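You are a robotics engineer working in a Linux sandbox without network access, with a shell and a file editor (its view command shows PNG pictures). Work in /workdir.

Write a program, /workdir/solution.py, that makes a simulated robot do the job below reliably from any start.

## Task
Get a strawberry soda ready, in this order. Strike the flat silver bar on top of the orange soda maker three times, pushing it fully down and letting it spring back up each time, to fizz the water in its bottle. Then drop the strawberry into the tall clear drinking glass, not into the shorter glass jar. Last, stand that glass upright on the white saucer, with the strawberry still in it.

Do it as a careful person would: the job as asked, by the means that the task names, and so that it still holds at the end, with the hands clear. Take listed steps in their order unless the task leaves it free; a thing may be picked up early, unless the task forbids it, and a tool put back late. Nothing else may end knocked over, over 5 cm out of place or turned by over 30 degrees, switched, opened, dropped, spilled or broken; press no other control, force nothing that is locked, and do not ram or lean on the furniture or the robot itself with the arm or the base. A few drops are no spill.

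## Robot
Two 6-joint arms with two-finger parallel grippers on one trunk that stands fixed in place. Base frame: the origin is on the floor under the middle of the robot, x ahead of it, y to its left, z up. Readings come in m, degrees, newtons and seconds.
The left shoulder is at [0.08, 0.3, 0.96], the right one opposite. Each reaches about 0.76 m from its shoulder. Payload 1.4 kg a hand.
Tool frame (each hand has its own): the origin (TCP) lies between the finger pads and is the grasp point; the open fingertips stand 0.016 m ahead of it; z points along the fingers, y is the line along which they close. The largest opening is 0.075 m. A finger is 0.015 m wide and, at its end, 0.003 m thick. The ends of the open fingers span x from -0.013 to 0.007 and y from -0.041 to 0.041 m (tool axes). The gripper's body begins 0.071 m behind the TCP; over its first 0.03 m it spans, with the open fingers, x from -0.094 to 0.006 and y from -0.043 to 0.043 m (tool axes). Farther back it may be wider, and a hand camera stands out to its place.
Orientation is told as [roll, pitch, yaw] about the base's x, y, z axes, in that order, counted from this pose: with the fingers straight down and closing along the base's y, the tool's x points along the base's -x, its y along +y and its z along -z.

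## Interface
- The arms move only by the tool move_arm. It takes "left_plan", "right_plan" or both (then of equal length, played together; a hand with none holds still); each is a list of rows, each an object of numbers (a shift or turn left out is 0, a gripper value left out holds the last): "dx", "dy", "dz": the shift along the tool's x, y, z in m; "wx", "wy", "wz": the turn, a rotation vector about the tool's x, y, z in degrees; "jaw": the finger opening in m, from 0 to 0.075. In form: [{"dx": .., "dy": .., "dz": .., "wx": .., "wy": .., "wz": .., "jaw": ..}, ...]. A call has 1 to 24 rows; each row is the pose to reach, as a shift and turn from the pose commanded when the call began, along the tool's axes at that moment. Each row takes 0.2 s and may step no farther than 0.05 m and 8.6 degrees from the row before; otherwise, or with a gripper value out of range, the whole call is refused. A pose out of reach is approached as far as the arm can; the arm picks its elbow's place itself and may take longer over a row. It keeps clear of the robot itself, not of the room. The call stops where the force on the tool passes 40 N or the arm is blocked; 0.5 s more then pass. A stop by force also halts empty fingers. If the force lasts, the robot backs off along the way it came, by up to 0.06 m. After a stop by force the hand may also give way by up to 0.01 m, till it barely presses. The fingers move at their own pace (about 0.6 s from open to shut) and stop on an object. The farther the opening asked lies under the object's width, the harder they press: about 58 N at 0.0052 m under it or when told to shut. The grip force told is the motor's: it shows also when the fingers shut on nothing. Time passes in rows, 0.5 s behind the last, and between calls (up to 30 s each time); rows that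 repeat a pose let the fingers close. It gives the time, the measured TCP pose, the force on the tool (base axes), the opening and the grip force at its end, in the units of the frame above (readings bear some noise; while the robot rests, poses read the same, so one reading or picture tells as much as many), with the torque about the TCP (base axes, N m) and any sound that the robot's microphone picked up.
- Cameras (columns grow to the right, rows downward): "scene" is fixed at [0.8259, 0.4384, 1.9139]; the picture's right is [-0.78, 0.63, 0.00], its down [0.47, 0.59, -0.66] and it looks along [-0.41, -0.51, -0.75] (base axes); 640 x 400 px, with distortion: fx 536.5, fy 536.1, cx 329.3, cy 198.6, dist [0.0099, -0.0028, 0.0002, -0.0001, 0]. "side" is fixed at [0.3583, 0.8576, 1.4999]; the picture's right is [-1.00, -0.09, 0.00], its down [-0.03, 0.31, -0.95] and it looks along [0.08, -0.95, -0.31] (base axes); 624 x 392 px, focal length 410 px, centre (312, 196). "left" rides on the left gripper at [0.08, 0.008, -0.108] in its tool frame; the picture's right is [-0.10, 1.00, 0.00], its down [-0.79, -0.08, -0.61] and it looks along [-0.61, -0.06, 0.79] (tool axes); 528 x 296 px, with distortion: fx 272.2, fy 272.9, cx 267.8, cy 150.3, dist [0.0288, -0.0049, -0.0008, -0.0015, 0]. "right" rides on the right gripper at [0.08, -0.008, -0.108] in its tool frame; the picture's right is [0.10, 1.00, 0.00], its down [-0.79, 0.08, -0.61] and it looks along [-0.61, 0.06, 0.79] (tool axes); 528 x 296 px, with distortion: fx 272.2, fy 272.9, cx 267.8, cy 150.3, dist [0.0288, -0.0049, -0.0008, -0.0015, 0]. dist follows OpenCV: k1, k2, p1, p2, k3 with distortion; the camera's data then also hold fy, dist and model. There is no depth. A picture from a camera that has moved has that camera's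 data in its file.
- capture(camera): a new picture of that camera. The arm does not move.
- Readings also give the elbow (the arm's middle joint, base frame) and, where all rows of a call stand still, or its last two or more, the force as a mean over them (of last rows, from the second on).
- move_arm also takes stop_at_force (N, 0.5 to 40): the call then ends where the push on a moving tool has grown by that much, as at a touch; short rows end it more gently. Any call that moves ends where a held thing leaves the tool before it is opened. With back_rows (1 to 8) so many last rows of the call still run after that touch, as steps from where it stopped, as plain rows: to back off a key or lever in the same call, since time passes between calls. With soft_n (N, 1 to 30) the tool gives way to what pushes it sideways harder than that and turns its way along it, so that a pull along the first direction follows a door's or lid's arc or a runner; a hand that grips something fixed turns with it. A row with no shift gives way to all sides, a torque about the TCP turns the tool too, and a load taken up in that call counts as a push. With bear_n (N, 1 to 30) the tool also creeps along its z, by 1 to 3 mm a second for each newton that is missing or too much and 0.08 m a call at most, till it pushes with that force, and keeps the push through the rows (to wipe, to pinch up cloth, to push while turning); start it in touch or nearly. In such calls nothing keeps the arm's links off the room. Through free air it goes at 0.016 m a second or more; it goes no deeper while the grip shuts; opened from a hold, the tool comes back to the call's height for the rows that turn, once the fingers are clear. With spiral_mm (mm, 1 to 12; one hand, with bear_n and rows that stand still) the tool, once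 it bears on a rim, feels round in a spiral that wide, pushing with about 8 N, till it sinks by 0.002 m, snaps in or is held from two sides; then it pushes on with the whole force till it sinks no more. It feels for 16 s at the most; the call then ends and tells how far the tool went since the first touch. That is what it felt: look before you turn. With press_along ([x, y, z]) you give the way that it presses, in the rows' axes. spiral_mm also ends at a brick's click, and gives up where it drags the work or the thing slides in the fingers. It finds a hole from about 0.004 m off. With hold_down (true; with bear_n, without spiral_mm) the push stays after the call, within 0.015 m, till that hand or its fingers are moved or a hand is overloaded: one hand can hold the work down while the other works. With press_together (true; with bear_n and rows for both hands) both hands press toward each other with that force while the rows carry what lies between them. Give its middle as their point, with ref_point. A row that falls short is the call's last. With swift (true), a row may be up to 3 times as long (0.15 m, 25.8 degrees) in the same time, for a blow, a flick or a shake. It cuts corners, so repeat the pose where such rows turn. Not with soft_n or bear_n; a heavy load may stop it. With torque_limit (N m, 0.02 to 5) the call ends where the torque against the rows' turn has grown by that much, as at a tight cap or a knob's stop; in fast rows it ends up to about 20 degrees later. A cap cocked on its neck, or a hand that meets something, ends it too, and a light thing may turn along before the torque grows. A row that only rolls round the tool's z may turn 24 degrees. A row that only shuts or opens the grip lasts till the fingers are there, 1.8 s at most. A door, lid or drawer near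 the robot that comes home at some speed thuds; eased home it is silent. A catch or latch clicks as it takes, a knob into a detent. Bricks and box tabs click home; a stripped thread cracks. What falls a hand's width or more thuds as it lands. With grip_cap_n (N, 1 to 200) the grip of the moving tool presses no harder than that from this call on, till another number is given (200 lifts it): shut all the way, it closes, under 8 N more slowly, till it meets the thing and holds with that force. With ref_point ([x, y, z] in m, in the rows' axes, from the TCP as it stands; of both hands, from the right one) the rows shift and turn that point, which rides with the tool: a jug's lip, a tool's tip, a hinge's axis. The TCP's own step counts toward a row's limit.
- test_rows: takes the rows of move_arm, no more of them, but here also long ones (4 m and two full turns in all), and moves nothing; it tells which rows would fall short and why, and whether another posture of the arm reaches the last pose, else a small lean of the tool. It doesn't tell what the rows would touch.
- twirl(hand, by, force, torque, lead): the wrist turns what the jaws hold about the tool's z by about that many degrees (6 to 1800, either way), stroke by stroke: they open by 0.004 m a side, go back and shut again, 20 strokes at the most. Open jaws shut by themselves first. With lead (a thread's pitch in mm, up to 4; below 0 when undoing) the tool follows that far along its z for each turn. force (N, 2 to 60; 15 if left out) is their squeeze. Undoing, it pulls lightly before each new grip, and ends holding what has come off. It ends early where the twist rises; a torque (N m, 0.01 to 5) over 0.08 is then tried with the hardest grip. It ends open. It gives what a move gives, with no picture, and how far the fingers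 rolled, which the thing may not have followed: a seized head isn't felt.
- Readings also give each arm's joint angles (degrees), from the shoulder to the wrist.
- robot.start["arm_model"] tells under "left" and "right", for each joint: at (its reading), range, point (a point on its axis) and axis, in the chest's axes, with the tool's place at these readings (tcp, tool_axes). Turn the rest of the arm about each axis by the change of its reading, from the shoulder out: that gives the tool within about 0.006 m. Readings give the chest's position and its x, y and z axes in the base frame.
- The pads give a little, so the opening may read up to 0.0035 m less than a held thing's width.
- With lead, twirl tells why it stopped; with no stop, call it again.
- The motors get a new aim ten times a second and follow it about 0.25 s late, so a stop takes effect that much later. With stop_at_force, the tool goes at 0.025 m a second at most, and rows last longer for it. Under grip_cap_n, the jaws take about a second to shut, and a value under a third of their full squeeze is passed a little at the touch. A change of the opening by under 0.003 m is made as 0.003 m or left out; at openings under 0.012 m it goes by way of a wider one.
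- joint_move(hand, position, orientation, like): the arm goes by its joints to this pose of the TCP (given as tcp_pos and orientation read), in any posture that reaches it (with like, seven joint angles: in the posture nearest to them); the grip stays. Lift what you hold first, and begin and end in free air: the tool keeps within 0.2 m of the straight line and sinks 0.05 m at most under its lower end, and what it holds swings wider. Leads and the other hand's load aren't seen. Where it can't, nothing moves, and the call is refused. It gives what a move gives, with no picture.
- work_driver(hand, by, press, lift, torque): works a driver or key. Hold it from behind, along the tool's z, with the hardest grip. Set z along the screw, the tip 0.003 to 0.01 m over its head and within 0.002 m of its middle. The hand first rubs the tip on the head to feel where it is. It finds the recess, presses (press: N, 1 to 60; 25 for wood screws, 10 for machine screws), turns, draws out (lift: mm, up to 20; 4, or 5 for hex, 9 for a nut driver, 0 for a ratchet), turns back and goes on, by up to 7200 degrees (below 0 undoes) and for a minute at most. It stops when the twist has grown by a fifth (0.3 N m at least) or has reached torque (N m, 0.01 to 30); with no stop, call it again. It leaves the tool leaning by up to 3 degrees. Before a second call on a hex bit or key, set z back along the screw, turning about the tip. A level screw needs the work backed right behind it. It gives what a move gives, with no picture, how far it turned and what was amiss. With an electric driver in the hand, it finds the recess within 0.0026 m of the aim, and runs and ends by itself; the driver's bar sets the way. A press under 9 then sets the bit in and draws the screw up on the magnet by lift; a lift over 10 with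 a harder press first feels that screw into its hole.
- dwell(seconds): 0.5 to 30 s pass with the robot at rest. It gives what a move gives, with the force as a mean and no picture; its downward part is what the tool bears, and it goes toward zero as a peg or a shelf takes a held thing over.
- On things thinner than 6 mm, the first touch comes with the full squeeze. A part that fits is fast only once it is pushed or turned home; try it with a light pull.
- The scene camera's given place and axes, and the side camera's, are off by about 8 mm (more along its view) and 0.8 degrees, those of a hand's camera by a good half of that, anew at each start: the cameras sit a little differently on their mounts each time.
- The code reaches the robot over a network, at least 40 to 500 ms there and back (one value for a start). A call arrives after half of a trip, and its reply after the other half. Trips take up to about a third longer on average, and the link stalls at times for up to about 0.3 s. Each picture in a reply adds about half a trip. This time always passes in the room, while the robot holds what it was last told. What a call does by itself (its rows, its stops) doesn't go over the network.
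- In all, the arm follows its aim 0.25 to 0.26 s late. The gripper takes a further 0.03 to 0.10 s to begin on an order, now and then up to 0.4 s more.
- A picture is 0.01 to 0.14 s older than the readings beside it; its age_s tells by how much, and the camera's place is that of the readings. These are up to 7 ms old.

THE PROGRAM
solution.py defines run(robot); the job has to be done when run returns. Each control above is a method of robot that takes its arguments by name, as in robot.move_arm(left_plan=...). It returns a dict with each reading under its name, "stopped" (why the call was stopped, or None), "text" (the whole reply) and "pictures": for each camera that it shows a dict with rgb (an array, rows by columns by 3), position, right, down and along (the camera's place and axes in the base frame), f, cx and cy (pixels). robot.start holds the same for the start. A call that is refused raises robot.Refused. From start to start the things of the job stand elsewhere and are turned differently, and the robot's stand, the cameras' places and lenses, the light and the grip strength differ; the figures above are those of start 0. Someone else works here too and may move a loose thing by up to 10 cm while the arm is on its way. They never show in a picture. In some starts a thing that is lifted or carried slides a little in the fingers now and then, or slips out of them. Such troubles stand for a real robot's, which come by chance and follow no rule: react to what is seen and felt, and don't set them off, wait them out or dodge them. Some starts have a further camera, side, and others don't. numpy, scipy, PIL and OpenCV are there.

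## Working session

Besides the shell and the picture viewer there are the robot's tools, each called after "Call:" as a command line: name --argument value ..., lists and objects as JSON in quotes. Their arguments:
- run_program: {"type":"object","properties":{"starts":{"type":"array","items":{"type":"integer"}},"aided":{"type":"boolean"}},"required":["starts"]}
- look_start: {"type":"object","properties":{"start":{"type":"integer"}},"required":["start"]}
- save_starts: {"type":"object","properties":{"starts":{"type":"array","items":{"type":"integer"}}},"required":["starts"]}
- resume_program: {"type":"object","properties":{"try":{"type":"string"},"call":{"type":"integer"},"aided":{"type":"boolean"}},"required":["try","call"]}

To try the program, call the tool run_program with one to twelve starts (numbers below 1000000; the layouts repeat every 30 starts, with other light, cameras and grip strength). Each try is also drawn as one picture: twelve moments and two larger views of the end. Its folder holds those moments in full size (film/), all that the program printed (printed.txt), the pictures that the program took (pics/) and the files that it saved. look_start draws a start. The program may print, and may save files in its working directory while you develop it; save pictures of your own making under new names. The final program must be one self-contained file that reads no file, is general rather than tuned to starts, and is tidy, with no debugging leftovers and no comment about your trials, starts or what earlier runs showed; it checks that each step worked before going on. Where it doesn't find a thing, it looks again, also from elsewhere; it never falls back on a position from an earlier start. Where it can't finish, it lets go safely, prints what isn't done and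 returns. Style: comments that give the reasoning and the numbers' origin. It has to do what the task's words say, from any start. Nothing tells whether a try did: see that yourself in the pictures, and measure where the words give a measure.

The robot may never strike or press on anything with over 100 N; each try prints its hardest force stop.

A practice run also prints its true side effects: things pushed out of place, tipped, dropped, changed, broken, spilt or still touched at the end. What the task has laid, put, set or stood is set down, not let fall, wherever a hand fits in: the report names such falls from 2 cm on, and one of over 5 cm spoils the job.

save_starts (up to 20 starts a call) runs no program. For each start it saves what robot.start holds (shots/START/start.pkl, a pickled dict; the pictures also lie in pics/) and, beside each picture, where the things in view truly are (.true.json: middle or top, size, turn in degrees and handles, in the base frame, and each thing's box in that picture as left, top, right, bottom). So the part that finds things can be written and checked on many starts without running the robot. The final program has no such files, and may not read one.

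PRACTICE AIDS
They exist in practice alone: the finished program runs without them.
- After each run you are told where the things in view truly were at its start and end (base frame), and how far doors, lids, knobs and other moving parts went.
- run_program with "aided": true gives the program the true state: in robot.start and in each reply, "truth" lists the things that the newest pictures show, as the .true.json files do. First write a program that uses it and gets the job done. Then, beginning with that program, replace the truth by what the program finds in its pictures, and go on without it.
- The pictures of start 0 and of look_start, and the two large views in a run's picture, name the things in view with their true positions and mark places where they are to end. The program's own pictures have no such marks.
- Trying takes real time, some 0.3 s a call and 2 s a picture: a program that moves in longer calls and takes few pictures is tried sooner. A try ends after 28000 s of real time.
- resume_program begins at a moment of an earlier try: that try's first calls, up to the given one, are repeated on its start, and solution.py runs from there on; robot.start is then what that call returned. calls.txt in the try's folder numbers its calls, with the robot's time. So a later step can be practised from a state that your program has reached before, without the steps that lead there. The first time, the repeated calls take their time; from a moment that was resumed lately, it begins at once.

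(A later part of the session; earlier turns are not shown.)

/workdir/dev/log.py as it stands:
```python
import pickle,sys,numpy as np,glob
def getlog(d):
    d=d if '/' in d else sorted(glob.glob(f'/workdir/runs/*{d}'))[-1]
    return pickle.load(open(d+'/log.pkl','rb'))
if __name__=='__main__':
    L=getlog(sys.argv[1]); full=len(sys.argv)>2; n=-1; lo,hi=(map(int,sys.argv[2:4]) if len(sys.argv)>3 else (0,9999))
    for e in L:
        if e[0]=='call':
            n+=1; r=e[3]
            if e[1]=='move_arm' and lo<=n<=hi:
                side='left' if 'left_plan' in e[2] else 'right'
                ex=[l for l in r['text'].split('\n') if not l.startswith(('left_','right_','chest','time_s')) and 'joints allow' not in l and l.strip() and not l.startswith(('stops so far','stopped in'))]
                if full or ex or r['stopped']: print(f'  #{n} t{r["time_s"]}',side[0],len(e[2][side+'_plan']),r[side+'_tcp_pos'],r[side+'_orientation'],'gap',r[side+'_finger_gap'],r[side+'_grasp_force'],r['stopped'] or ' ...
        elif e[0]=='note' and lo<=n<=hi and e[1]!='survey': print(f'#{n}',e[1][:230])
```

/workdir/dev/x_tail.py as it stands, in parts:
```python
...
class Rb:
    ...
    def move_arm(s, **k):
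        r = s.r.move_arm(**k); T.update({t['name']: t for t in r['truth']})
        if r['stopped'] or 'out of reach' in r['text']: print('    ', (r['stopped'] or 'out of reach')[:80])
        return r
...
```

```bash
cd /workdir/dev; python3 t73.py 033 051 055 060 | cut -c1-170; for d in 034 035 036 037 038 039 040; do echo == $d; tail -12 ../runs/${d}_*/solution.py | cut -c1-170; head -12 ../runs/${d}_*/printed.txt | cut -c1-200; done 2>/dev/null | head -120
```

```text
033_start49 99 r row 0.9 shut 1.7 from 50.0 24.5/6.6 24.5/6.3 24.5/6.4 moved [ 0  0 -1] at [  0 -12  15] tilt 20.4 yaw 28 dyaw 0.0
033_start50 90 r row 0.9 shut 1.7 from 49.8 25.4/3.0 25.4/3.2 25.4/2.9 moved [ 0  1 -1] at [  0 -11   9] tilt 20.6 yaw 3 dyaw 0.0
033_start51 91 l row 0.8 shut 1.8 from 50.1 24.6/5.8 24.6/5.7 24.6/6.3 moved [ 2  0 -2] at [0 1 8] tilt 19.0 yaw 84 dyaw 0.0
033_start52 86 r row 0.8 shut 1.8 from 50.0 23.5/12.3 22.0/7.0 22.0/6.8 moved [ 1 -2 -1] at [-7  9  5] tilt 20.4 yaw 48 dyaw 0.0
033_start53 94 r row 1.0 shut 1.8 from 49.9 24.5/6.8 24.5/7.3 24.5/7.0 moved [-1 -3 -1] at [-2  6  4] tilt 20.5 yaw 65 dyaw -1.0
033_start54 93 l row 1.0 shut 1.6 from 50.0 24.5/6.3 24.5/6.7 24.5/5.8 moved [ 0  0 -1] at [-4 -3  2] tilt 19.3 yaw 19 dyaw 0.0
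033_start55 84 l row 1.0 shut 1.7 from 50.1 25.5/2.9 25.5/2.7 25.5/3.0 moved [ 0  0 -1] at [-8 -3  1] tilt 19.4 yaw 37 dyaw 0.0
033_start56 99 r row 0.9 shut 1.9 from 50.0 25.6/2.4 25.6/2.5 25.6/2.4 moved [ 0 -1 -1] at [ 6 -3  8] tilt 20.5 yaw 53 dyaw 1.0
051_start57 98 r row 0.8 shut 1.7 from 48.6 24.5/5.6 24.5/5.6 24.5/5.3 moved [ 0  0 -1] at [ 2 -7  8] tilt 20.1 yaw 68 dyaw 0.0
051_start58 94 r row 0.9 shut 1.6 from 49.0 23.8/13.6 24.5/7.8 24.8/4.6 moved [-1 -1 -1] at [3 0 8] tilt 30.6 yaw 42 dyaw 0.0
051_start59 112 l row 1.0 shut 1.7 from 49.0 24.7/5.2 24.7/5.0 24.7/5.0 moved [0 0 0] at [7 3 5] tilt 30.7 yaw 0 dyaw 0.0
051_start60 96 r row 0.9 shut 1.8 from 49.0 24.8/4.6 24.8/4.9 24.8/4.8 moved [ 0 -1 -1] at [-4  1  4] tilt 38.6 yaw 5 dyaw 1.0
051_start61 96 l row 0.9 shut 2.2 from 48.6 24.3/5.5 24.3/5.2 24.3/5.5 moved [-1 -1 -1] at [9 5 9] tilt 29.0 yaw 8 dyaw 0.0
051_start62 87 r row 0.9 shut 2.6 from 49.0 24.3/7.6 24.3/8.0 24.3/8.2 moved [ 0  1 -1] at [ 0 -2  5] tilt 19.2 yaw 50 dyaw 0.0
051_start66 105 l row 0.8 shut 1.8 from 48.6 24.6/4.9 24.6/4.9 24.6/5.1 moved [ 0 -1 -1] at [-3  0 -2] tilt 18.6 yaw 15 dyaw 0.0
051_start72 92 l row 0.8 shut 1.9 from 48.9 24.9/4.7 24.9/4.0 23.4/17.2 moved [ 0  1 -1] at [-1  0  6] tilt 19.6 yaw 20 dyaw 0.0
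055_start33 85 l row 1.1 shut 1.6 from 48.8 24.4/4.6 24.4/4.4 24.4/3.9 moved [ 0  1 -1] at [ 3  2 12] tilt 19.2 yaw 29 dyaw 0.0
055_start36 91 l row 0.8 shut 1.8 from 49.1 25.0/4.6 25.0/4.6 25.0/4.9 moved [ 0  1 -1] at [-4 -2  0] tilt 18.7 yaw 15 dyaw 0.0
055_start38 105 l row 0.9 shut 1.9 from 48.6 24.3/5.1 24.3/0.0 24.3/0.1 moved [ 0 -1 -1] at [ 8  2 12] tilt 44.2 yaw 37 dyaw 0.0
055_start38 185 r row 0.9 shut 1.7 from 50.0 23.8/12.4 23.5/0.1 23.5/0.1 moved [ 1  0 -1] at [ 3 -4 11] tilt 20.3 yaw 70 dyaw 0.0
055_start38 243 r row 0.8 shut 3.0 from 47.9 0.0/8.5 49.1/0.1 49.1/0.0 moved [ 6  2 -2] at [17 -3  2] tilt 20.5 yaw 70 dyaw 3.0
055_start38 360 l row 0.8 shut 2.1 from 50.0 24.0/5.9 24.0/6.4 24.0/6.7 moved [ 0  0 -1] at [6 0 6] tilt 24.9 yaw 56 dyaw 0.0
055_start40 87 l row 0.9 shut 1.8 from 49.0 24.2/9.3 24.2/9.0 24.2/9.1 moved [ 0  1 -1] at [-3  3  8] tilt 18.7 yaw 12 dyaw 0.0
055_start41 94 r row 0.9 shut 1.8 from 49.1 24.9/4.6 24.9/4.5 24.9/4.5 moved [ 0 -1 -1] at [-4  4  7] tilt 20.6 yaw 59 dyaw 0.0
055_start43 88 r row 0.8 shut 1.9 from 48.7 24.6/5.3 24.6/5.5 24.6/4.9 moved [ 0 -1 -2] at [ 1 -1  9] tilt 20.2 yaw 56 dyaw 0.0
055_start66 103 l row 0.8 shut 1.8 from 48.6 25.2/3.5 25.2/3.3 25.2/3.2 moved [ 0  0 -1] at [-8 -5  0] tilt 18.7 yaw 23 dyaw 0.0
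055_start72 87 l row 0.9 shut 1.7 from 48.9 23.4/6.9 23.4/6.7 23.4/6.7 moved [ 0  1 -1] at [-4  1  7] tilt 18.9 yaw 20 dyaw 0.0
060_start38 91 r row 0.8 shut 1.9 from 49.0 24.8/4.1 24.8/5.0 24.8/4.6 moved [0 0 0] at [ 2 -6 10] tilt 25.1 yaw 62 dyaw 0.0
060_start63 87 l row 0.9 shut 1.7 from 49.0 24.8/4.9 24.8/5.0 24.8/4.7 moved [-1  2 -1] at [-2  1 10] tilt 20.4 yaw 28 dyaw -1.0
060_start64 99 l row 1.2 shut 2.1 from 48.9 20.8/6.8 20.8/7.1 20.8/7.1 moved [0 1 0] at [ 5 -4 19] tilt 19.8 yaw 75 dyaw 0.0
060_start65 100 r row 0.8 shut 1.9 from 49.0 24.8/4.8 24.8/3.9 24.8/4.6 moved [ 0  0 -1] at [-5  4  2] tilt 19.9 yaw 10 dyaw 0.0
060_start67 97 l row 1.1 shut 1.4 from 48.7 24.6/5.5 24.6/5.7 24.6/5.3 moved [ 0  0 -1] at [2 1 3] tilt 18.9 yaw 26 dyaw 0.0
060_start68 112 r row 0.8 shut 1.7 from 48.9 24.8/4.7 24.8/4.2 24.8/4.7 moved [ 0  0 -1] at [ 5 -5  7] tilt 20.7 yaw 65 dyaw 0.0
060_start69 113 l row 0.9 shut 1.8 from 49.0 23.7/12.6 23.6/5.6 23.6/5.0 moved [ 0  2 -1] at [4 0 6] tilt 20.2 yaw 53 dyaw 1.0
060_start70 91 l row 1.0 shut 1.6 from 48.6 23.7/13.6 21.5/6.7 21.5/6.0 moved [ 0  0 -1] at [-2  3  7] tilt 18.6 yaw 12 dyaw 0.0
== 034
def run(robot):
    s = 'left' if robot.start['left_tcp_pos'][2] < 0.95 else 'right'
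    def mv(jaw, n=1, **k):
        r = robot.move_arm(**{s + '_plan': [{'jaw': jaw}] * n}, **k)
        return r
    def f(r): return f"t{r['time_s']:.1f} g{r[s + '_finger_gap'] * 1000:.1f} F{r[s + '_grasp_force']:.1f}"
    for cap, starts in ((4, (0.035, 0.04, 0.046, 0.05, 0.052, 0.054, 0.056, 0.058, 0.06, 0.063, 0.07)), (2, (0.03, 0.035, 0.038, 0.04, 0.042, 0.044, 0.046, 0.05, 0.06)), 
        for j in starts:
            a = mv(j); b = mv(0.0, grip_cap_n=cap); c = robot.dwell(seconds=0.5); d = robot.dwell(seconds=1.5)
            print(cap, f(a), '|', f(b), '|', f(c), '|', f(d))
4 t131.3 g34.8 F0.1 | t132.8 g25.4 F2.7 | t133.9 g25.4 F2.6 | t136.1 g25.4 F3.3
4 t137.1 g40.4 F0.0 | t139.0 g24.2 F9.2 | t140.1 g24.2 F8.5 | t142.2 g24.2 F8.8
4 t143.6 g46.2 F0.1 | t145.9 g25.0 F4.1 | t147.0 g25.0 F4.8 | t149.1 g25.0 F4.1
4 t150.1 g50.0 F0.0 | t152.6 g25.4 F3.2 | t153.7 g25.4 F3.5 | t155.8 g25.4 F3.1
4 t156.9 g52.2 F0.1 | t159.3 g25.4 F3.1 | t160.4 g25.2 F2.4 | t162.6 g25.2 F3.0
4 t163.6 g54.2 F0.0 | t166.4 g25.2 F4.0 | t167.6 g25.2 F3.9 | t169.7 g25.0 F4.6
4 t170.7 g56.0 F0.2 | t173.4 g24.4 F6.6 | t174.6 g24.4 F6.5 | t176.8 g24.4 F6.9
4 t177.8 g58.4 F0.1 | t180.8 g25.2 F3.8 | t182.0 g25.2 F3.6 | t184.1 g25.2 F4.2
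4 t185.1 g60.0 F0.0 | t188.3 g24.8 F4.9 | t189.4 g24.8 F4.4 | t191.6 g24.8 F4.2
4 t192.8 g62.8 F0.1 | t196.3 g24.4 F7.6 | t197.4 g24.4 F7.5 | t199.5 g24.4 F7.3
4 t200.6 g69.6 F0.0 | t204.2 g25.0 F4.0 | t205.3 g25.0 F3.8 | t207.5 g25.0 F4.9
2 t208.3 g30.0 F0.1 | t209.4 g24.0 F10.5 | t210.5 g22.8 F6.4 | t212.6 g22.8 F6.0
== 035
def run(robot):
    s = 'left' if robot.start['left_tcp_pos'][2] < 0.95 else 'right'
    def mv(jaw, n=1, **k):
        return robot.move_arm(**{s + '_plan': [{'jaw': jaw}] * n}, **k)
    def f(r): return f"t{r['time_s']:.1f} g{r[s + '_finger_gap'] * 1000:.1f} F{r[s + '_grasp_force']:.1f} " + str([l for l in r['text'].split('\n') if 'heard' in l] or ''
    for j in (0.027, 0.026, 0.025, 0.024, 0.023, 0.022, 0.021, 0.020, 0.019, 0.018):
        a = mv(0.032); b = mv(j); c = robot.dwell(seconds=0.5)
        print(j, f(b), '|', f(c))
        if c[s + '_grasp_force'] > 21: break
    mv(0.04)
0.027 t132.4 g26.8 F0.2  | t133.5 g26.8 F0.3 
0.026 t135.6 g26.0 F1.5  | t136.7 g26.0 F1.1 
0.025 t139.3 g24.0 F9.3  | t140.5 g24.0 F8.7 
0.024 t142.6 g24.8 F4.1  | t143.7 g24.8 F4.7 
0.023 t145.8 g24.4 F7.8  | t146.9 g24.4 F8.0 
0.022 t149.3 g24.0 F10.0  | t150.5 g24.0 F10.3 
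0.021 t152.6 g22.8 F15.6  | t153.7 g22.8 F15.4 
0.02 t155.8 g22.4 F15.6  | t156.9 g22.4 F15.2 
0.019 t159.0 g21.6 F17.2  | t160.1 g21.6 F17.7 
0.018 t162.2 g20.6 F19.2  | t163.3 g20.6 F19.7 
== 036
    for k in range(18):
        mv(0.04, grip_cap_n=200)
        out = []
        j = 0.0295 + (k % 6) * 0.0005
        while j > 0.015:
            r = mv(j, grip_cap_n=4); out.append(f"{j*1000:.1f}:" + f(r))
            if r[s + '_finger_gap'] > j + 0.0012: break
            j -= 0.003
        r = mv(0.0, grip_cap_n=4); out.append('0:' + f(r))
        r = robot.dwell(seconds=0.5); out.append(f(r))
        print(' | '.join(out))
    mv(0.04)
29.5:g29.8 F0.1 | 26.5:g26.8 F0.2 | 23.5:g23.8 F11.4 | 20.5:g24.0 F6.6 | 0:g24.0 F6.2 | g24.0 F6.4
30.0:g30.0 F0.0 | 27.0:g26.0 F0.3 | 24.0:g23.6 F10.1 | 21.0:g23.4 F6.3 | 0:g23.4 F6.3 | g23.4 F6.3
30.5:g31.4 F0.1 | 27.5:g27.4 F0.0 | 24.5:g24.6 F1.4 | 21.5:g22.0 F19.4 | 18.5:g22.8 F6.2 | 0:g22.8 F6.6 | g22.8 F6.1
31.0:g29.8 F0.0 | 28.0:g26.8 F0.0 | 25.0:g24.0 F1.2 | 22.0:g22.8 F5.5 | 19.0:g22.8 F5.6 | 0:g22.8 F6.1 | g22.8 F5.4
31.5:g30.8 F0.1 | 28.5:g27.8 F0.1 | 25.5:g24.8 F0.2 | 22.5:g23.4 F3.5 | 19.5:g23.4 F4.6 | 0:g23.4 F3.5 | g23.4 F3.5
32.0:g31.2 F0.1 | 29.0:g27.2 F0.1 | 26.0:g24.4 F1.2 | 23.0:g23.6 F0.1 | 20.0:g20.0 F2.4 | 17.0:g20.0 F2.5 | 0:g20.0 F2.4 | g20.0 F2.3
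29.5:g27.8 F0.1 | 26.5:g24.8 F0.1 | 23.5:g21.8 F0.1 | 20.5:g19.0 F6.7 | 17.5:g19.0 F6.7 | 0:g19.0 F6.4 | g19.0 F6.5
30.0:g30.8 F0.1 | 27.0:g27.8 F0.1 | 24.0:g24.8 F0.2 | 21.0:g21.8 F0.1 | 18.0:g19.6 F4.0 | 0:g19.6 F3.8 | g19.6 F4.3
30.5:g30.4 F0.1 | 27.5:g26.4 F0.1 | 24.5:g25.6 F0.0 | 21.5:g21.6 F0.0 | 18.5:g18.8 F8.1 | 15.5:g18.8 F8.2 | 0:g18.8 F8.1 | g18.8 F8.8
31.0:g30.8 F0.1 | 28.0:g27.8 F0.1 | 25.0:g23.8 F0.0 | 22.0:g20.8 F0.6 | 19.0:g19.6 F3.6 | 16.0:g19.6 F3.6 | 0:g19.6 F3.7 | g19.6 F3.4
31.5:g30.4 F0.1 | 28.5:g27.6 F0.1 | 25.5:g26.4 F0.1 | 22.5:g22.4 F0.1 | 19.5:g19.2 F4.8 | 16.5:g19.2 F4.7 | 0:g19.2 F4.4 | g19.2 F4.8
32.0:g31.2 F0.0 | 29.0:g27.2 F0.2 | 26.0:g26.4 F0.1 | 23.0:g22.4 F0.0 | 20.0:g20.0 F0.1 | 17.0:g17.0 F6.2 | 0:g17.0 F6.2 | g17.0 F6.1
== 037
def run(robot):
    s = 'left' if robot.start['left_tcp_pos'][2] < 0.95 else 'right'
    print(robot.start['text'])
    r = robot.dwell(seconds=0.5)
    print(r['text'])
time_s: 133.1
left_tcp_pos: [0.2633, 0.4431, 1.1116]
left_orientation: [1.1, -24.2, 34.2]
left_force: [0.6, -0.3, -0.2]
left_mean force: [0.46, 0.23, 0.18]
left_wrist_torque: [0.02, -0.03, -0.03]
left_finger_gap: 0.02
left_grasp_force: 0.0
left_joint angles: [-34.4, -10.1, 0.0, 83.1, 82.8, 91.1, -0.2]
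left_elbow: [0.0382, 0.2851, 1.2201]
right_tcp_pos: [0.4908, -0.0357, 0.9085]
right_orientation: [-0.2, -20.0, 2.1]
== 038
    def mv(jaw, n=1, **k):
        return robot.move_arm(**{s + '_plan': [{'jaw': jaw}] * n}, **k)
    def f(r): return f"t{r['time_s']} g{r[s + '_finger_gap'] * 1000:.1f} F{r[s + '_grasp_force']:.1f} {r[s + '_tcp_pos']} {r[s + '_orientation']} {r[s + '_force']} " + st
    print(f(mv(0.0, grip_cap_n=4)))
    robot.capture(camera=s)
    print(f(robot.dwell(seconds=0.5)))
    robot.capture(camera=s)
    print(f(mv(0.05)))
    robot.capture(camera=s)
    r = robot.move_arm(**{s + '_plan': [{'dz': -0.04}, {'dz': -0.08}]})
    print(f(robot.move_arm(**{s + '_plan': [{'jaw': 0}]}, grip_cap_n=200)))
    mv(0.05)
t133.1 g23.5 F12.4 [0.4907, -0.0356, 0.9084] [-0.2, -20.0, 2.1] [-9.4, -6.1, 0.0] [{'name': 'strawberry', 'centre': [0.499, -0.028, 0.906], 'size': [0.027, 0.027, 0.031], 'yaw': -40.0, 'tilt': 1, 'foo
t134.2 g21.7 F4.9 [0.4918, -0.0356, 0.9077] [0.0, -20.2, 2.0] [-3.7, -1.0, 0.3] [{'name': 'strawberry', 'centre': [0.5, -0.027, 0.906], 'size': [0.027, 0.027, 0.031], 'yaw': -40.0, 'tilt': 1, 'foot_to
t135.2 g50.0 F0.1 [0.4911, -0.0357, 0.9065] [-0.1, -20.1, 2.1] [2.8, 1.6, 0.8] [{'name': 'strawberry', 'centre': [0.5, -0.028, 0.905], 'size': [0.027, 0.027, 0.031], 'yaw': -40.0, 'tilt': 0, 'foot_top
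t137.3 g0.0 F42.8 [0.4646, -0.0379, 0.981] [-0.1, -19.6, 2.1] [2.1, 2.2, 0.6] [{'name': 'strawberry', 'centre': [0.5, -0.028, 0.905], 'size': [0.027, 0.027, 0.031], 'yaw': -40.0, 'tilt': 0, 'foot_top_
== 039
def run(robot):
    s = 'left' if robot.start['left_tcp_pos'][2] < 0.95 else 'right'
    def mv(jaw, n=1, **k):
        return robot.move_arm(**{s + '_plan': [{'jaw': jaw}] * n}, **k)
    def f(r): return f"t{r['time_s']} g{r[s + '_finger_gap'] * 1000:.1f} F{r[s + '_grasp_force']:.1f} {r[s + '_tcp_pos']} {r[s + '_orientation']} {r[s + '_force']} " + st
    robot.capture(camera=s)
    print(f(mv(0.0, grip_cap_n=4)))
    print(f(robot.dwell(seconds=0.5)))
    robot.capture(camera=s)
    print(f(mv(0.05)))
    robot.capture(camera=s)
t133.1 g25.4 F2.6 [0.4916, -0.0351, 0.9077] [0.0, -20.3, 2.0] [0.5, 0.7, 0.6] [[0.5, -0.028, 0.906]]
t134.2 g25.4 F2.8 [0.4916, -0.0351, 0.9077] [0.0, -20.3, 2.0] [1.3, 1.1, 0.7] [[0.5, -0.028, 0.906]]
t135.2 g50.4 F0.1 [0.4915, -0.0351, 0.9077] [0.0, -20.3, 2.0] [2.6, 1.6, 1.2] [[0.5, -0.028, 0.905]]
== 040
```

```bash
cd /workdir/dev; cat > ../solution.py <<'E'
def run(robot):
    s = 'left' if robot.start['left_tcp_pos'][2] < 0.95 else 'right'
    def mv(jaw, n=1, **k):
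        return robot.move_arm(**{s + '_plan': [{'jaw': jaw}] * n}, **k)
    def f(r): return f"{r[s + '_finger_gap'] * 1000:.1f}/{r[s + '_grasp_force']:.1f}"
    for cap, jaw in ((200, 0.024), (5, 0.024), (200, 0.0235), (5, 0.0235), (200, 0.0245), (5, 0.0245)):
        out = []
        for k in range(7):
            a = mv(0.049); b = mv(jaw, grip_cap_n=cap); c = robot.dwell(seconds=0.5)
            out.append(f"{f(b)}>{f(c)}")
        print(cap, jaw, f"{b['time_s'] - a['time_s']:.1f}s", ' '.join(out))
    mv(0.049)
E
```

```text
(no output)
```

Call:
resume_program --try "033_start50" --call 89 --aided true

```text
start 50: the program ran to its end; ended at 295 s after 127 calls; force stops 0; side effects: none; picture: runs/063_start50/film.png
truly, at the start (base frame, m): soda maker lever middle [0.666, -0.03, 1.245], turned to -0.0 degrees (shut 0.0, open 8.0); strawberry middle [0.437, -0.009, 0.905], turned 101.0 degrees; water glass middle [0.431, -0.117, 0.945], turned 21.0 degrees; saucer middle [0.397, 0.204, 0.902], turned 101.0 degrees; scrub brush middle [0.41, 0.39, 0.925], turned 90.0 degrees; yogurt jar middle [0.48, 0.53, 0.933], turned -90.0 degrees; ice maker button middle [0.576, -0.51, 1.15], slid to -0.0 (shut 0.0, open 0.004); utensil drawer middle [0.5, 0.2, 0.748], slid to 0.0 (shut 0.0, open 0.359); berry bowl middle [0.43, -0.75, 0.916], turned 90.0 degrees; filtered water jug middle [0.665, 0.25, 0.964], turned -90.0 degrees; ice maker water jug middle [0.609, -0.506, 0.995], turned -90.0 degrees; gravity water filter middle [0.68, 0.25, 0.989], turned -90.0 degrees; water filter crock middle [0.68, 0.25, 1.143], turned -90.0 degrees; spoon drawer middle [0.501, -0.385, 0.748], slid to 0.0 (shut 0.0, open 0.359); ice bin middle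 [0.61, -0.394, 0.965], turned -90.0 degrees; yogurt starter cup middle [0.45, 0.69, 0.92], turned 90.0 degrees
truly, at the end (base frame, m): soda maker lever middle [0.666, -0.03, 1.245], turned to -0.0 degrees (shut 0.0, open 8.0); strawberry middle [0.434, -0.014, 0.905], turned 97.0 degrees; water glass middle [0.431, -0.117, 0.945], turned 21.0 degrees; saucer middle [0.397, 0.204, 0.902], turned 101.0 degrees; soda maker bottle middle [0.63, -0.03, 1.012], turned -90.0 degrees; scrub brush middle [0.41, 0.39, 0.925], turned 90.0 degrees; utensil drawer middle [0.5, 0.2, 0.748], slid to 0.0 (shut 0.0, open 0.359); yogurt jar middle [0.48, 0.53, 0.933], turned -90.0 degrees; soda maker seal middle [0.63, -0.03, 1.138], slid to -0.0 (shut 0.0, open 0.008); soda maker middle [0.68, -0.03, 1.055], turned -90.0 degrees; filtered water jug middle [0.665, 0.25, 0.964], turned -90.0 degrees; gravity water filter middle [0.68, 0.25, 0.989], turned -90.0 degrees; yogurt starter cup middle [0.45, 0.69, 0.92], turned 90.0 degrees; yogurt maker button middle [0.588, 0.48, 0.934], slid to -0.0 (shut 0.0, open 0.004); spoon drawer middle [0.501, -0.385, 0.748], slid to 0.0 (shut 0.0, open 0.359); water filter crock middle [0.68, 0.25, 1.143], turned -90.0 degrees
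truly, parts that move: soda maker lever turns from 0 (shut) to 8 (open) degrees: -0 at the start, -0 to -0 on the way, -0 at the end; ice maker button slides from 0 (shut) to 4 (open) mm: -0 at the start, -0 to -0 on the way, -0 at the end; utensil drawer slides from 0 (shut) to 359 (open) mm: 0 at the start, 0 to 0 on the way, 0 at the end; spoon drawer slides from 0 (shut) to 359 (open) mm: 0 at the start, 0 to 0 on the way, 0 at the end; soda maker seal slides from 0 (shut) to 8 (open) mm: -0 at the start, -0 to -0 on the way, -0 at the end; yogurt maker button slides from 0 (shut) to 4 (open) mm: -0 at the start, -0 to -0 on the way, -0 at the end
200 0.024 1.4s 24.6/4.8>24.6/4.7 24.6/5.7>24.6/5.3 24.6/5.4>24.6/5.8 24.6/5.4>24.6/5.5 24.6/5.6>24.6/5.8 24.6/5.6>24.6/5.9 24.6/6.3>24.6/5.9
5 0.024 2.1s 24.6/5.7>24.6/5.3 24.6/5.6>24.6/5.3 24.6/5.4>24.6/5.4 24.6/5.9>24.6/5.4 25.2/3.1>25.2/3.2 24.0/8.8>24.0/8.2 25.2/2.7>23.6/13.8
200 0.0235 1.0s 24.4/5.7>24.4/6.5 24.4/6.0>24.4/6.4 24.4/6.2>24.4/6.1 24.4/6.3>24.4/6.4 24.4/6.1>24.4/6.1 24.4/5.4>24.4/6.0 24.4/6.4>24.4/6.1
5 0.0235 2.3s 24.0/8.1>24.0/8.1 24.0/9.3>23.8/4.6 24.4/3.4>24.4/3.5 23.2/8.4>23.2/8.6 23.2/8.8>23.2/8.8 23.4/6.5>23.4/6.6 23.2/7.8>23.2/8.6
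200 0.0245 1.2s 24.6/2.1>24.6/2.1 24.8/2.1>24.8/1.1 23.4/7.2>23.4/7.2 24.6/1.8>24.6/2.1 23.4/7.3>23.4/6.8 24.6/1.7>24.6/1.9 23.4/7.0>23.4/6.9
5 0.0245 2.3s 23.6/5.9>23.6/5.8 24.0/3.9>24.2/3.6 23.6/6.1>23.6/6.5 24.0/3.8>24.0/3.3 24.4/2.6>24.4/2.5 24.0/3.7>24.0/3.3 24.4/1.8>24.4/2.1
```

```bash
cd /workdir/dev; cat > ../solution.py <<'E'
def run(robot):
    s = 'left' if robot.start['left_tcp_pos'][2] < 0.95 else 'right'
    def mv(jaw, n=1, **k):
        return robot.move_arm(**{s + '_plan': [{'jaw': jaw}] * n}, **k)
    def f(r): return f"{r[s + '_finger_gap'] * 1000:.1f}/{r[s + '_grasp_force']:.1f}"
    for k in range(6):
        out = []
        if k: mv(0.049)
        for jaw in (0.0285, 0.0265, 0.0242, 0.0222, 0.0202, 0.0182):
            a = mv(jaw + 0.006, grip_cap_n=200); b = mv(jaw)
            out.append(f"({f(a)}) {f(b)}")
            if b[s + '_grasp_force'] > 2.5: break
        print(' '.join(out), '>', f(robot.dwell(seconds=0.5)))
    print([f(robot.move_arm(**{s + '_plan': [{'dz': -0.015}, {'dz': -0.03}]})) for _ in range(3)])
E
```

```text
(no output)
```

Call:
resume_program --try "060_start70" --call 90

```text
start 70: the program ran to its end; ended at 225 s after 50 calls; force stops 0; side effects: berry is still touched; picture: runs/064_start70/film.png
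truly, at the start (base frame, m): soda maker lever middle [0.716, 0.22, 1.245], turned to -0.0 degrees (shut 0.0, open 8.0); strawberry middle [0.371, 0.15, 0.905], turned 76.0 degrees; water glass middle [0.522, 0.05, 0.945], turned -39.0 degrees; saucer middle [0.491, 0.352, 0.902], turned -166.0 degrees; berry bowl middle [0.48, -0.5, 0.916], turned 90.0 degrees; utensil drawer middle [0.55, 0.45, 0.748], slid to 0.0 (shut 0.0, open 0.359); spoon drawer middle [0.551, -0.135, 0.748], slid to 0.0 (shut 0.0, open 0.359); ice maker water jug middle [0.659, -0.256, 0.995], turned -90.0 degrees; scrub brush middle [0.46, 0.64, 0.925], turned 90.0 degrees; soda maker bottle middle [0.68, 0.22, 1.012], turned -90.0 degrees; ice bin middle [0.66, -0.144, 0.965], turned -90.0 degrees; ice maker button middle [0.626, -0.26, 1.15], slid to -0.0 (shut 0.0, open 0.004)
truly, at the end (base frame, m): soda maker lever middle [0.716, 0.22, 1.245], turned to -0.0 degrees (shut 0.0, open 8.0); strawberry middle [0.345, 0.163, 0.986], turned 76.0 degrees; water glass middle [0.522, 0.05, 0.945], turned -39.0 degrees; saucer middle [0.491, 0.352, 0.902], turned -166.0 degrees; berry bowl middle [0.48, -0.5, 0.916], turned 90.0 degrees; soda maker bottle middle [0.68, 0.22, 1.012], turned -90.0 degrees; soda maker seal middle [0.68, 0.22, 1.138], slid to -0.0 (shut 0.0, open 0.008); ice maker button middle [0.626, -0.26, 1.15], slid to -0.0 (shut 0.0, open 0.004); brown egg middle [0.505, -0.731, 0.922], turned 90.0 degrees; utensil drawer middle [0.55, 0.45, 0.748], slid to 0.0 (shut 0.0, open 0.359); blender speed dial middle [0.657, -0.58, 0.975], turned to 0.0 degrees (shut 0.0, open 120.0); soda maker middle [0.73, 0.22, 1.055], turned -90.0 degrees; spoon drawer middle [0.551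, -0.135, 0.748], slid to 0.0 (shut 0.0, open 0.359)
truly, parts that move: soda maker lever turns from 0 (shut) to 8 (open) degrees: -0 at the start, -0 to 7.3 on the way, -0 at the end; utensil drawer slides from 0 (shut) to 359 (open) mm: 0 at the start, 0 to 0 on the way, 0 at the end; spoon drawer slides from 0 (shut) to 359 (open) mm: 0 at the start, 0 to 0 on the way, 0 at the end; ice maker button slides from 0 (shut) to 4 (open) mm: -0 at the start, -0 to -0 on the way, -0 at the end; soda maker seal slides from 0 (shut) to 8 (open) mm: -0 at the start, -0 to 6.8 on the way, -0 at the end; blender speed dial turns from 0 (shut) to 120 (open) degrees: 0 at the start, 0 to 0 on the way, 0 at the end
(34.7/0.0) 28.6/0.1 (32.5/0.1) 26.7/0.1 (30.7/0.0) 24.1/8.5 > 24.1/8.3
(34.2/0.1) 28.2/0.1 (32.3/0.1) 26.4/0.7 (30.4/0.1) 24.0/9.7 > 24.0/10.2
(34.0/0.0) 28.1/0.0 (31.9/0.0) 26.2/0.1 (30.1/0.1) 25.0/4.0 > 25.0/3.9
(34.9/0.1) 29.0/0.1 (31.9/0.1) 26.2/2.0 (30.1/0.2) 24.9/4.3 > 24.9/3.9
(34.9/0.0) 29.0/0.0 (32.9/0.1) 27.0/0.0 (30.0/0.1) 24.8/5.0 > 24.8/4.5
(34.8/0.1) 28.8/0.1 (32.9/0.1) 26.8/0.0 (29.8/0.1) 24.8/4.6 > 24.8/5.2
['24.8/5.4', '24.8/5.1', '24.8/5.8']
```

Call:
resume_program --try "033_start52" --call 85

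```text
start 52: the program ran to its end; ended at 179 s after 50 calls; force stops 0; side effects: berry is still touched; picture: runs/065_start52/film.png
truly, at the start (base frame, m): soda maker lever middle [0.716, 0.02, 1.245], turned to -0.0 degrees (shut 0.0, open 8.0); strawberry middle [0.5, -0.026, 0.905], turned -40.0 degrees; water glass middle [0.388, -0.132, 0.945], turned 135.0 degrees; saucer middle [0.518, 0.106, 0.902], turned -1.0 degrees; scrub brush middle [0.46, 0.44, 0.925], turned 90.0 degrees; utensil drawer middle [0.55, 0.25, 0.748], slid to 0.0 (shut 0.0, open 0.359); spoon drawer middle [0.551, -0.335, 0.748], slid to 0.0 (shut 0.0, open 0.359); ice bin middle [0.66, -0.344, 0.965], turned -90.0 degrees; ice maker water jug middle [0.659, -0.456, 0.995], turned -90.0 degrees; filtered water jug middle [0.715, 0.3, 0.964], turned -90.0 degrees; gravity water filter middle [0.73, 0.3, 0.989], turned -90.0 degrees; berry bowl middle [0.48, -0.7, 0.916], turned 90.0 degrees; wrap drawer middle [0.545, 0.25, 0.518], slid to 0.0 (shut 0.0, open 0.359)
truly, at the end (base frame, m): soda maker lever middle [0.715, 0.015, 1.245], turned to -0.0 degrees (shut 0.0, open 8.0); strawberry middle [0.468, -0.03, 0.977], turned -39.0 degrees; water glass middle [0.388, -0.132, 0.945], turned 135.0 degrees; saucer middle [0.518, 0.106, 0.902], turned -1.0 degrees; soda maker bottle middle [0.679, 0.014, 1.012], turned -88.0 degrees; soda maker seal middle [0.68, 0.014, 1.138], slid to -0.0 (shut 0.0, open 0.008); scrub brush middle [0.46, 0.44, 0.925], turned 90.0 degrees; soda maker middle [0.73, 0.016, 1.055], turned -88.0 degrees; utensil drawer middle [0.55, 0.25, 0.748], slid to 0.0 (shut 0.0, open 0.359); ice bin middle [0.66, -0.344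, 0.965], turned -90.0 degrees; spoon drawer middle [0.551, -0.335, 0.748], slid to 0.0 (shut 0.0, open 0.359); filtered water jug middle [0.715, 0.3, 0.964], turned -90.0 degrees; gravity water filter middle [0.73, 0.3, 0.989], turned -90.0 degrees
truly, parts that move: soda maker lever turns from 0 (shut) to 8 (open) degrees: -0 at the start, -0 to 7.3 on the way, -0 at the end; utensil drawer slides from 0 (shut) to 359 (open) mm: 0 at the start, 0 to 0 on the way, 0 at the end; spoon drawer slides from 0 (shut) to 359 (open) mm: 0 at the start, 0 to 0 on the way, 0 at the end; wrap drawer slides from 0 (shut) to 359 (open) mm: 0 at the start, 0 to 0 on the way, 0 at the end; soda maker seal slides from 0 (shut) to 8 (open) mm: -0 at the start, -0 to 6.8 on the way, -0 at the end
(35.0/0.0) 29.0/0.1 (32.0/0.0) 26.2/1.2 (30.1/0.0) 25.0/4.6 > 25.0/3.7
(34.9/0.1) 28.9/0.1 (32.9/0.0) 26.9/0.1 (29.9/0.1) 24.7/5.5 > 24.7/5.4
(34.7/0.2) 28.7/0.1 (32.8/0.0) 26.6/0.1 (30.7/0.0) 24.2/6.8 > 24.2/7.5
(34.3/0.0) 28.3/0.0 (32.3/0.1) 26.4/0.2 (30.4/0.0) 24.0/8.7 > 24.0/9.0
(34.0/0.0) 28.0/0.0 (32.0/0.0) 26.2/1.0 (30.2/0.1) 25.0/4.6 > 25.0/4.2
(34.9/0.0) 28.9/0.0 (32.9/0.0) 26.9/0.1 (29.9/0.2) 24.8/4.8 > 24.8/5.1
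['24.8/5.1', '24.8/4.9', '24.8/4.7']
```

```bash
cd /workdir/runs; cat 064_*/printed.txt 065_*/printed.txt
```

```text
(34.7/0.0) 28.6/0.1 (32.5/0.1) 26.7/0.1 (30.7/0.0) 24.1/8.5 > 24.1/8.3
(34.2/0.1) 28.2/0.1 (32.3/0.1) 26.4/0.7 (30.4/0.1) 24.0/9.7 > 24.0/10.2
(34.0/0.0) 28.1/0.0 (31.9/0.0) 26.2/0.1 (30.1/0.1) 25.0/4.0 > 25.0/3.9
(34.9/0.1) 29.0/0.1 (31.9/0.1) 26.2/2.0 (30.1/0.2) 24.9/4.3 > 24.9/3.9
(34.9/0.0) 29.0/0.0 (32.9/0.1) 27.0/0.0 (30.0/0.1) 24.8/5.0 > 24.8/4.5
(34.8/0.1) 28.8/0.1 (32.9/0.1) 26.8/0.0 (29.8/0.1) 24.8/4.6 > 24.8/5.2
['24.8/5.4', '24.8/5.1', '24.8/5.8']
(35.0/0.0) 29.0/0.1 (32.0/0.0) 26.2/1.2 (30.1/0.0) 25.0/4.6 > 25.0/3.7
(34.9/0.1) 28.9/0.1 (32.9/0.0) 26.9/0.1 (29.9/0.1) 24.7/5.5 > 24.7/5.4
(34.7/0.2) 28.7/0.1 (32.8/0.0) 26.6/0.1 (30.7/0.0) 24.2/6.8 > 24.2/7.5
(34.3/0.0) 28.3/0.0 (32.3/0.1) 26.4/0.2 (30.4/0.0) 24.0/8.7 > 24.0/9.0
(34.0/0.0) 28.0/0.0 (32.0/0.0) 26.2/1.0 (30.2/0.1) 25.0/4.6 > 25.0/4.2
(34.9/0.0) 28.9/0.0 (32.9/0.0) 26.9/0.1 (29.9/0.2) 24.8/4.8 > 24.8/5.1
['24.8/5.1', '24.8/4.9', '24.8/4.7']
```

```bash
cd /workdir/dev; cat > ../solution.py <<'E'
def run(robot):
    s = 'left' if robot.start['left_tcp_pos'][2] < 0.95 else 'right'
    def mv(jaw, n=1, **k):
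        return robot.move_arm(**{s + '_plan': [{'jaw': jaw}] * n}, **k)
    def f(r): return f"{r[s + '_finger_gap'] * 1000:.1f}/{r[s + '_grasp_force']:.1f}"
    for jaw in (0.024, 0.0243, 0.0237):
        out = []
        for k in range(7):
            a = mv(0.049, grip_cap_n=200) if out or jaw != 0.024 else robot.start; b = mv(jaw)
            out.append(f"({a[s + '_finger_gap'] * 1000:.1f}) {f(b)}")
        print(jaw, ' '.join(out), '>', f(robot.dwell(seconds=0.5)))
    print([f(robot.move_arm(**{s + '_plan': [{'dz': -0.015}, {'dz': -0.03}]})) for _ in range(3)])
E
```

```text
(no output)
```

Call:
resume_program --try "060_start70" --call 90

```text
start 70: the program ran to its end; ended at 208 s after 47 calls; force stops 0; side effects: berry broken; picture: runs/066_start70/film.png
truly, at the start (base frame, m): soda maker lever middle [0.716, 0.22, 1.245], turned to -0.0 degrees (shut 0.0, open 8.0); strawberry middle [0.371, 0.15, 0.905], turned 76.0 degrees; water glass middle [0.522, 0.05, 0.945], turned -39.0 degrees; saucer middle [0.491, 0.352, 0.902], turned -166.0 degrees; berry bowl middle [0.48, -0.5, 0.916], turned 90.0 degrees; utensil drawer middle [0.55, 0.45, 0.748], slid to 0.0 (shut 0.0, open 0.359); spoon drawer middle [0.551, -0.135, 0.748], slid to 0.0 (shut 0.0, open 0.359); ice maker water jug middle [0.659, -0.256, 0.995], turned -90.0 degrees; scrub brush middle [0.46, 0.64, 0.925], turned 90.0 degrees; soda maker bottle middle [0.68, 0.22, 1.012], turned -90.0 degrees; ice bin middle [0.66, -0.144, 0.965], turned -90.0 degrees; ice maker button middle [0.626, -0.26, 1.15], slid to -0.0 (shut 0.0, open 0.004)
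truly, at the end (base frame, m): soda maker lever middle [0.716, 0.22, 1.245], turned to -0.0 degrees (shut 0.0, open 8.0); strawberry middle [0.371, 0.15, 0.905], turned 76.0 degrees; water glass middle [0.522, 0.05, 0.945], turned -39.0 degrees; saucer middle [0.491, 0.352, 0.902], turned -166.0 degrees; berry bowl middle [0.48, -0.5, 0.916], turned 90.0 degrees; soda maker bottle middle [0.68, 0.22, 1.012], turned -90.0 degrees; soda maker seal middle [0.68, 0.22, 1.138], slid to -0.0 (shut 0.0, open 0.008); ice maker button middle [0.626, -0.26, 1.15], slid to -0.0 (shut 0.0, open 0.004); brown egg middle [0.505, -0.731, 0.922], turned 90.0 degrees; utensil drawer middle [0.55, 0.45, 0.748], slid to 0.0 (shut 0.0, open 0.359); soda maker middle [0.73, 0.22, 1.055], turned -90.0 degrees; blender speed dial middle [0.657, -0.58, 0.975], turned to 0.0 degrees (shut 0.0, open 120.0); spoon drawer middle [0.551, -0.135, 0.748], slid to 0.0 (shut 0.0, open 0.359)
truly, parts that move: soda maker lever turns from 0 (shut) to 8 (open) degrees: -0 at the start, -0 to -0 on the way, -0 at the end; utensil drawer slides from 0 (shut) to 359 (open) mm: 0 at the start, 0 to 0 on the way, 0 at the end; spoon drawer slides from 0 (shut) to 359 (open) mm: 0 at the start, 0 to 0 on the way, 0 at the end; ice maker button slides from 0 (shut) to 4 (open) mm: -0 at the start, -0 to -0 on the way, -0 at the end; soda maker seal slides from 0 (shut) to 8 (open) mm: -0 at the start, -0 to -0 on the way, -0 at the end; blender speed dial turns from 0 (shut) to 120 (open) degrees: 0 at the start, 0 to 0 on the way, 0 at the end
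0.024 (48.6) 24.6/5.6 (48.6) 24.6/6.0 (48.6) 24.6/5.6 (48.6) 24.6/5.6 (48.6) 24.6/5.9 (48.6) 24.6/6.0 (48.6) 24.6/5.2 > 24.6/5.4
0.0243 (48.6) 24.4/6.6 (49.3) 24.0/9.6 (49.0) 24.9/4.5 (48.9) 24.8/4.4 (48.8) 24.3/0.1 (49.3) 24.3/0.1 (49.3) 24.3/0.1 > 24.3/0.0
0.0237 (49.3) 23.2/0.0 (49.3) 23.2/0.0 (49.3) 23.2/0.0 (49.3) 23.2/0.0 (49.3) 23.2/0.0 (49.3) 23.2/0.0 (49.3) 23.2/0.1 > 23.2/0.1
['23.2/0.0', '23.2/0.0', '23.2/0.0']
```

Call:
resume_program --try "033_start52" --call 85

```text
start 52: the program ran to its end; ended at 177 s after 47 calls; force stops 0; side effects: berry broken; picture: runs/067_start52/film.png
truly, at the start (base frame, m): soda maker lever middle [0.716, 0.02, 1.245], turned to -0.0 degrees (shut 0.0, open 8.0); strawberry middle [0.5, -0.026, 0.905], turned -40.0 degrees; water glass middle [0.388, -0.132, 0.945], turned 135.0 degrees; saucer middle [0.518, 0.106, 0.902], turned -1.0 degrees; scrub brush middle [0.46, 0.44, 0.925], turned 90.0 degrees; utensil drawer middle [0.55, 0.25, 0.748], slid to 0.0 (shut 0.0, open 0.359); spoon drawer middle [0.551, -0.335, 0.748], slid to 0.0 (shut 0.0, open 0.359); ice bin middle [0.66, -0.344, 0.965], turned -90.0 degrees; ice maker water jug middle [0.659, -0.456, 0.995], turned -90.0 degrees; filtered water jug middle [0.715, 0.3, 0.964], turned -90.0 degrees; gravity water filter middle [0.73, 0.3, 0.989], turned -90.0 degrees; berry bowl middle [0.48, -0.7, 0.916], turned 90.0 degrees; wrap drawer middle [0.545, 0.25, 0.518], slid to 0.0 (shut 0.0, open 0.359)
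truly, at the end (base frame, m): soda maker lever middle [0.715, 0.015, 1.245], turned to -0.0 degrees (shut 0.0, open 8.0); strawberry middle [0.5, -0.03, 0.905], turned -33.0 degrees; water glass middle [0.388, -0.132, 0.945], turned 135.0 degrees; saucer middle [0.518, 0.106, 0.902], turned -1.0 degrees; soda maker bottle middle [0.679, 0.014, 1.012], turned -88.0 degrees; soda maker seal middle [0.68, 0.014, 1.138], slid to -0.0 (shut 0.0, open 0.008); scrub brush middle [0.46, 0.44, 0.925], turned 90.0 degrees; soda maker middle [0.73, 0.016, 1.055], turned -88.0 degrees; yogurt jar middle [0.53, 0.58, 0.933], turned -90.0 degrees; utensil drawer middle [0.55, 0.25, 0.748], slid to 0.0 (shut 0.0, open 0.359); water filter tap middle [0.68, 0.267, 1.068], turned to -0.0 degrees (shut 0.0, open 90.0); ice bin middle [0.66, -0.344, 0.965], turned -90.0 degrees; yogurt maker button middle [0.638, 0.53, 0.934], slid to -0.0 (shut 0.0, open 0.004); filtered water jug middle [0.715, 0.3, 0.964], turned -90.0 degrees; gravity water filter middle [0.73, 0.3, 0.989], turned -90.0 degrees; yogurt starter cup middle [0.5, 0.74, 0.92], turned 90.0 degrees
truly, parts that move: soda maker lever turns from 0 (shut) to 8 (open) degrees: -0 at the start, -0 to -0 on the way, -0 at the end; utensil drawer slides from 0 (shut) to 359 (open) mm: 0 at the start, 0 to 0 on the way, 0 at the end; spoon drawer slides from 0 (shut) to 359 (open) mm: 0 at the start, 0 to 0 on the way, 0 at the end; wrap drawer slides from 0 (shut) to 359 (open) mm: 0 at the start, 0 to 0 on the way, 0 at the end; soda maker seal slides from 0 (shut) to 8 (open) mm: -0 at the start, -0 to -0 on the way, -0 at the end; water filter tap turns from 0 (shut) to 90 (open) degrees: -0 at the start, -0 to -0 on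 the way, -0 at the end; yogurt maker button slides from 0 (shut) to 4 (open) mm: -0 at the start, -0 to -0 on the way, -0 at the end
0.024 (50.0) 24.6/3.3 (48.6) 24.4/4.6 (49.4) 24.4/8.1 (49.4) 23.9/0.1 (49.0) 23.9/0.1 (49.0) 23.9/0.2 (49.0) 23.9/0.1 > 23.9/0.0
0.0243 (49.0) 23.9/0.0 (49.0) 23.9/0.0 (49.0) 23.9/0.1 (49.0) 23.9/0.0 (49.0) 23.9/0.1 (49.0) 23.9/0.0 (49.0) 23.9/0.1 > 23.9/0.1
0.0237 (49.0) 23.9/0.0 (49.0) 23.9/0.1 (49.0) 23.9/0.0 (49.0) 23.9/0.2 (49.0) 23.9/0.1 (49.0) 23.9/0.1 (49.0) 23.9/0.0 > 23.9/0.0
['23.9/0.0', '23.9/0.0', '23.9/0.1']
```

```bash
cd /workdir/dev; cat > ../solution.py <<'E'
def run(robot):
    s = 'left' if robot.start['left_tcp_pos'][2] < 0.95 else 'right'
    def mv(jaws, **k):
        return robot.move_arm(**{s + '_plan': [{'jaw': jaw} for jaw in jaws]}, **k)
    def f(r): return f"{r[s + '_finger_gap'] * 1000:.1f}/{r[s + '_grasp_force']:.1f}"
    for k in range(12):
        out = []
        if k: mv([0.049])
        a = mv([0.0445, 0.0385, 0.0325], grip_cap_n=200); out.append(f(a))
        for jaw in (0.0295, 0.0265, 0.0235, 0.0205):
            b = mv([jaw] if k % 2 else [jaw + 0.006, jaw]); out.append(f(b))
            if b[s + '_grasp_force'] > 2.5: break
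        print('A' if k % 2 else 'B', ' '.join(out), '>', f(robot.dwell(seconds=0.5)))
    print([f(robot.move_arm(**{s + '_plan': [{'dz': -0.015}, {'dz': -0.03}]})) for _ in range(3)])
E
```

```text
(no output)
```

Call:
resume_program --try "060_start70" --call 90

```text
start 70: the program ran to its end; ended at 261 s after 78 calls; force stops 0; side effects: berry broken; picture: runs/068_start70/film.png
truly, at the start (base frame, m): soda maker lever middle [0.716, 0.22, 1.245], turned to -0.0 degrees (shut 0.0, open 8.0); strawberry middle [0.371, 0.15, 0.905], turned 76.0 degrees; water glass middle [0.522, 0.05, 0.945], turned -39.0 degrees; saucer middle [0.491, 0.352, 0.902], turned -166.0 degrees; berry bowl middle [0.48, -0.5, 0.916], turned 90.0 degrees; utensil drawer middle [0.55, 0.45, 0.748], slid to 0.0 (shut 0.0, open 0.359); spoon drawer middle [0.551, -0.135, 0.748], slid to 0.0 (shut 0.0, open 0.359); ice maker water jug middle [0.659, -0.256, 0.995], turned -90.0 degrees; scrub brush middle [0.46, 0.64, 0.925], turned 90.0 degrees; soda maker bottle middle [0.68, 0.22, 1.012], turned -90.0 degrees; ice bin middle [0.66, -0.144, 0.965], turned -90.0 degrees; ice maker button middle [0.626, -0.26, 1.15], slid to -0.0 (shut 0.0, open 0.004)
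truly, at the end (base frame, m): soda maker lever middle [0.716, 0.22, 1.245], turned to -0.0 degrees (shut 0.0, open 8.0); strawberry middle [0.372, 0.15, 0.905], turned 76.0 degrees; water glass middle [0.522, 0.05, 0.945], turned -39.0 degrees; saucer middle [0.491, 0.352, 0.902], turned -166.0 degrees; berry bowl middle [0.48, -0.5, 0.916], turned 90.0 degrees; soda maker bottle middle [0.68, 0.22, 1.012], turned -90.0 degrees; soda maker seal middle [0.68, 0.22, 1.138], slid to -0.0 (shut 0.0, open 0.008); ice maker button middle [0.626, -0.26, 1.15], slid to -0.0 (shut 0.0, open 0.004); brown egg middle [0.505, -0.731, 0.922], turned 90.0 degrees; utensil drawer middle [0.55, 0.45, 0.748], slid to 0.0 (shut 0.0, open 0.359); soda maker middle [0.73, 0.22, 1.055], turned -90.0 degrees; blender speed dial middle [0.657, -0.58, 0.975], turned to 0.0 degrees (shut 0.0, open 120.0); spoon drawer middle [0.551, -0.135, 0.748], slid to 0.0 (shut 0.0, open 0.359)
truly, parts that move: soda maker lever turns from 0 (shut) to 8 (open) degrees: -0 at the start, -0 to -0 on the way, -0 at the end; utensil drawer slides from 0 (shut) to 359 (open) mm: 0 at the start, 0 to 0 on the way, 0 at the end; spoon drawer slides from 0 (shut) to 359 (open) mm: 0 at the start, 0 to 0 on the way, 0 at the end; ice maker button slides from 0 (shut) to 4 (open) mm: -0 at the start, -0 to -0 on the way, -0 at the end; soda maker seal slides from 0 (shut) to 8 (open) mm: -0 at the start, -0 to -0 on the way, -0 at the end; blender speed dial turns from 0 (shut) to 120 (open) degrees: 0 at the start, 0 to 0 on the way, 0 at the end
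B 32.3/0.0 29.8/0.1 26.8/0.5 23.7/9.4 > 23.7/9.7
A 32.7/0.0 29.7/0.1 26.7/0.0 23.8/8.1 > 23.8/7.9
B 32.9/0.0 29.8/0.1 26.8/0.0 23.7/9.1 > 23.7/9.3
A 32.7/0.0 29.7/0.0 26.7/0.0 24.1/6.3 > 24.1/7.2
B 32.1/0.0 29.1/0.1 26.2/0.6 24.1/6.3 > 24.1/6.0
A 32.3/0.0 29.3/0.1 26.2/0.2 23.8/8.8 > 23.8/8.6
B 32.9/0.0 29.8/0.0 26.8/0.0 23.8/9.0 > 23.8/9.0
A 32.9/0.1 29.8/0.1 26.8/0.0 24.1/6.4 > 24.1/7.0
B 32.1/0.1 29.1/0.0 26.8/0.1 23.8/0.4 19.3/7.1 > 19.3/7.0
A 32.4/0.0 29.4/0.1 26.4/0.0 23.4/0.2 20.7/1.6 > 20.7/1.5
B 32.7/0.1 29.5/0.0 26.2/0.1 23.2/0.0 20.6/2.4 > 20.6/1.9
A 32.5/0.1 29.5/0.0 26.6/0.1 23.6/0.0 17.1/16.4 > 20.6/0.1
['20.6/0.1', '20.6/0.0', '20.6/0.0']
```

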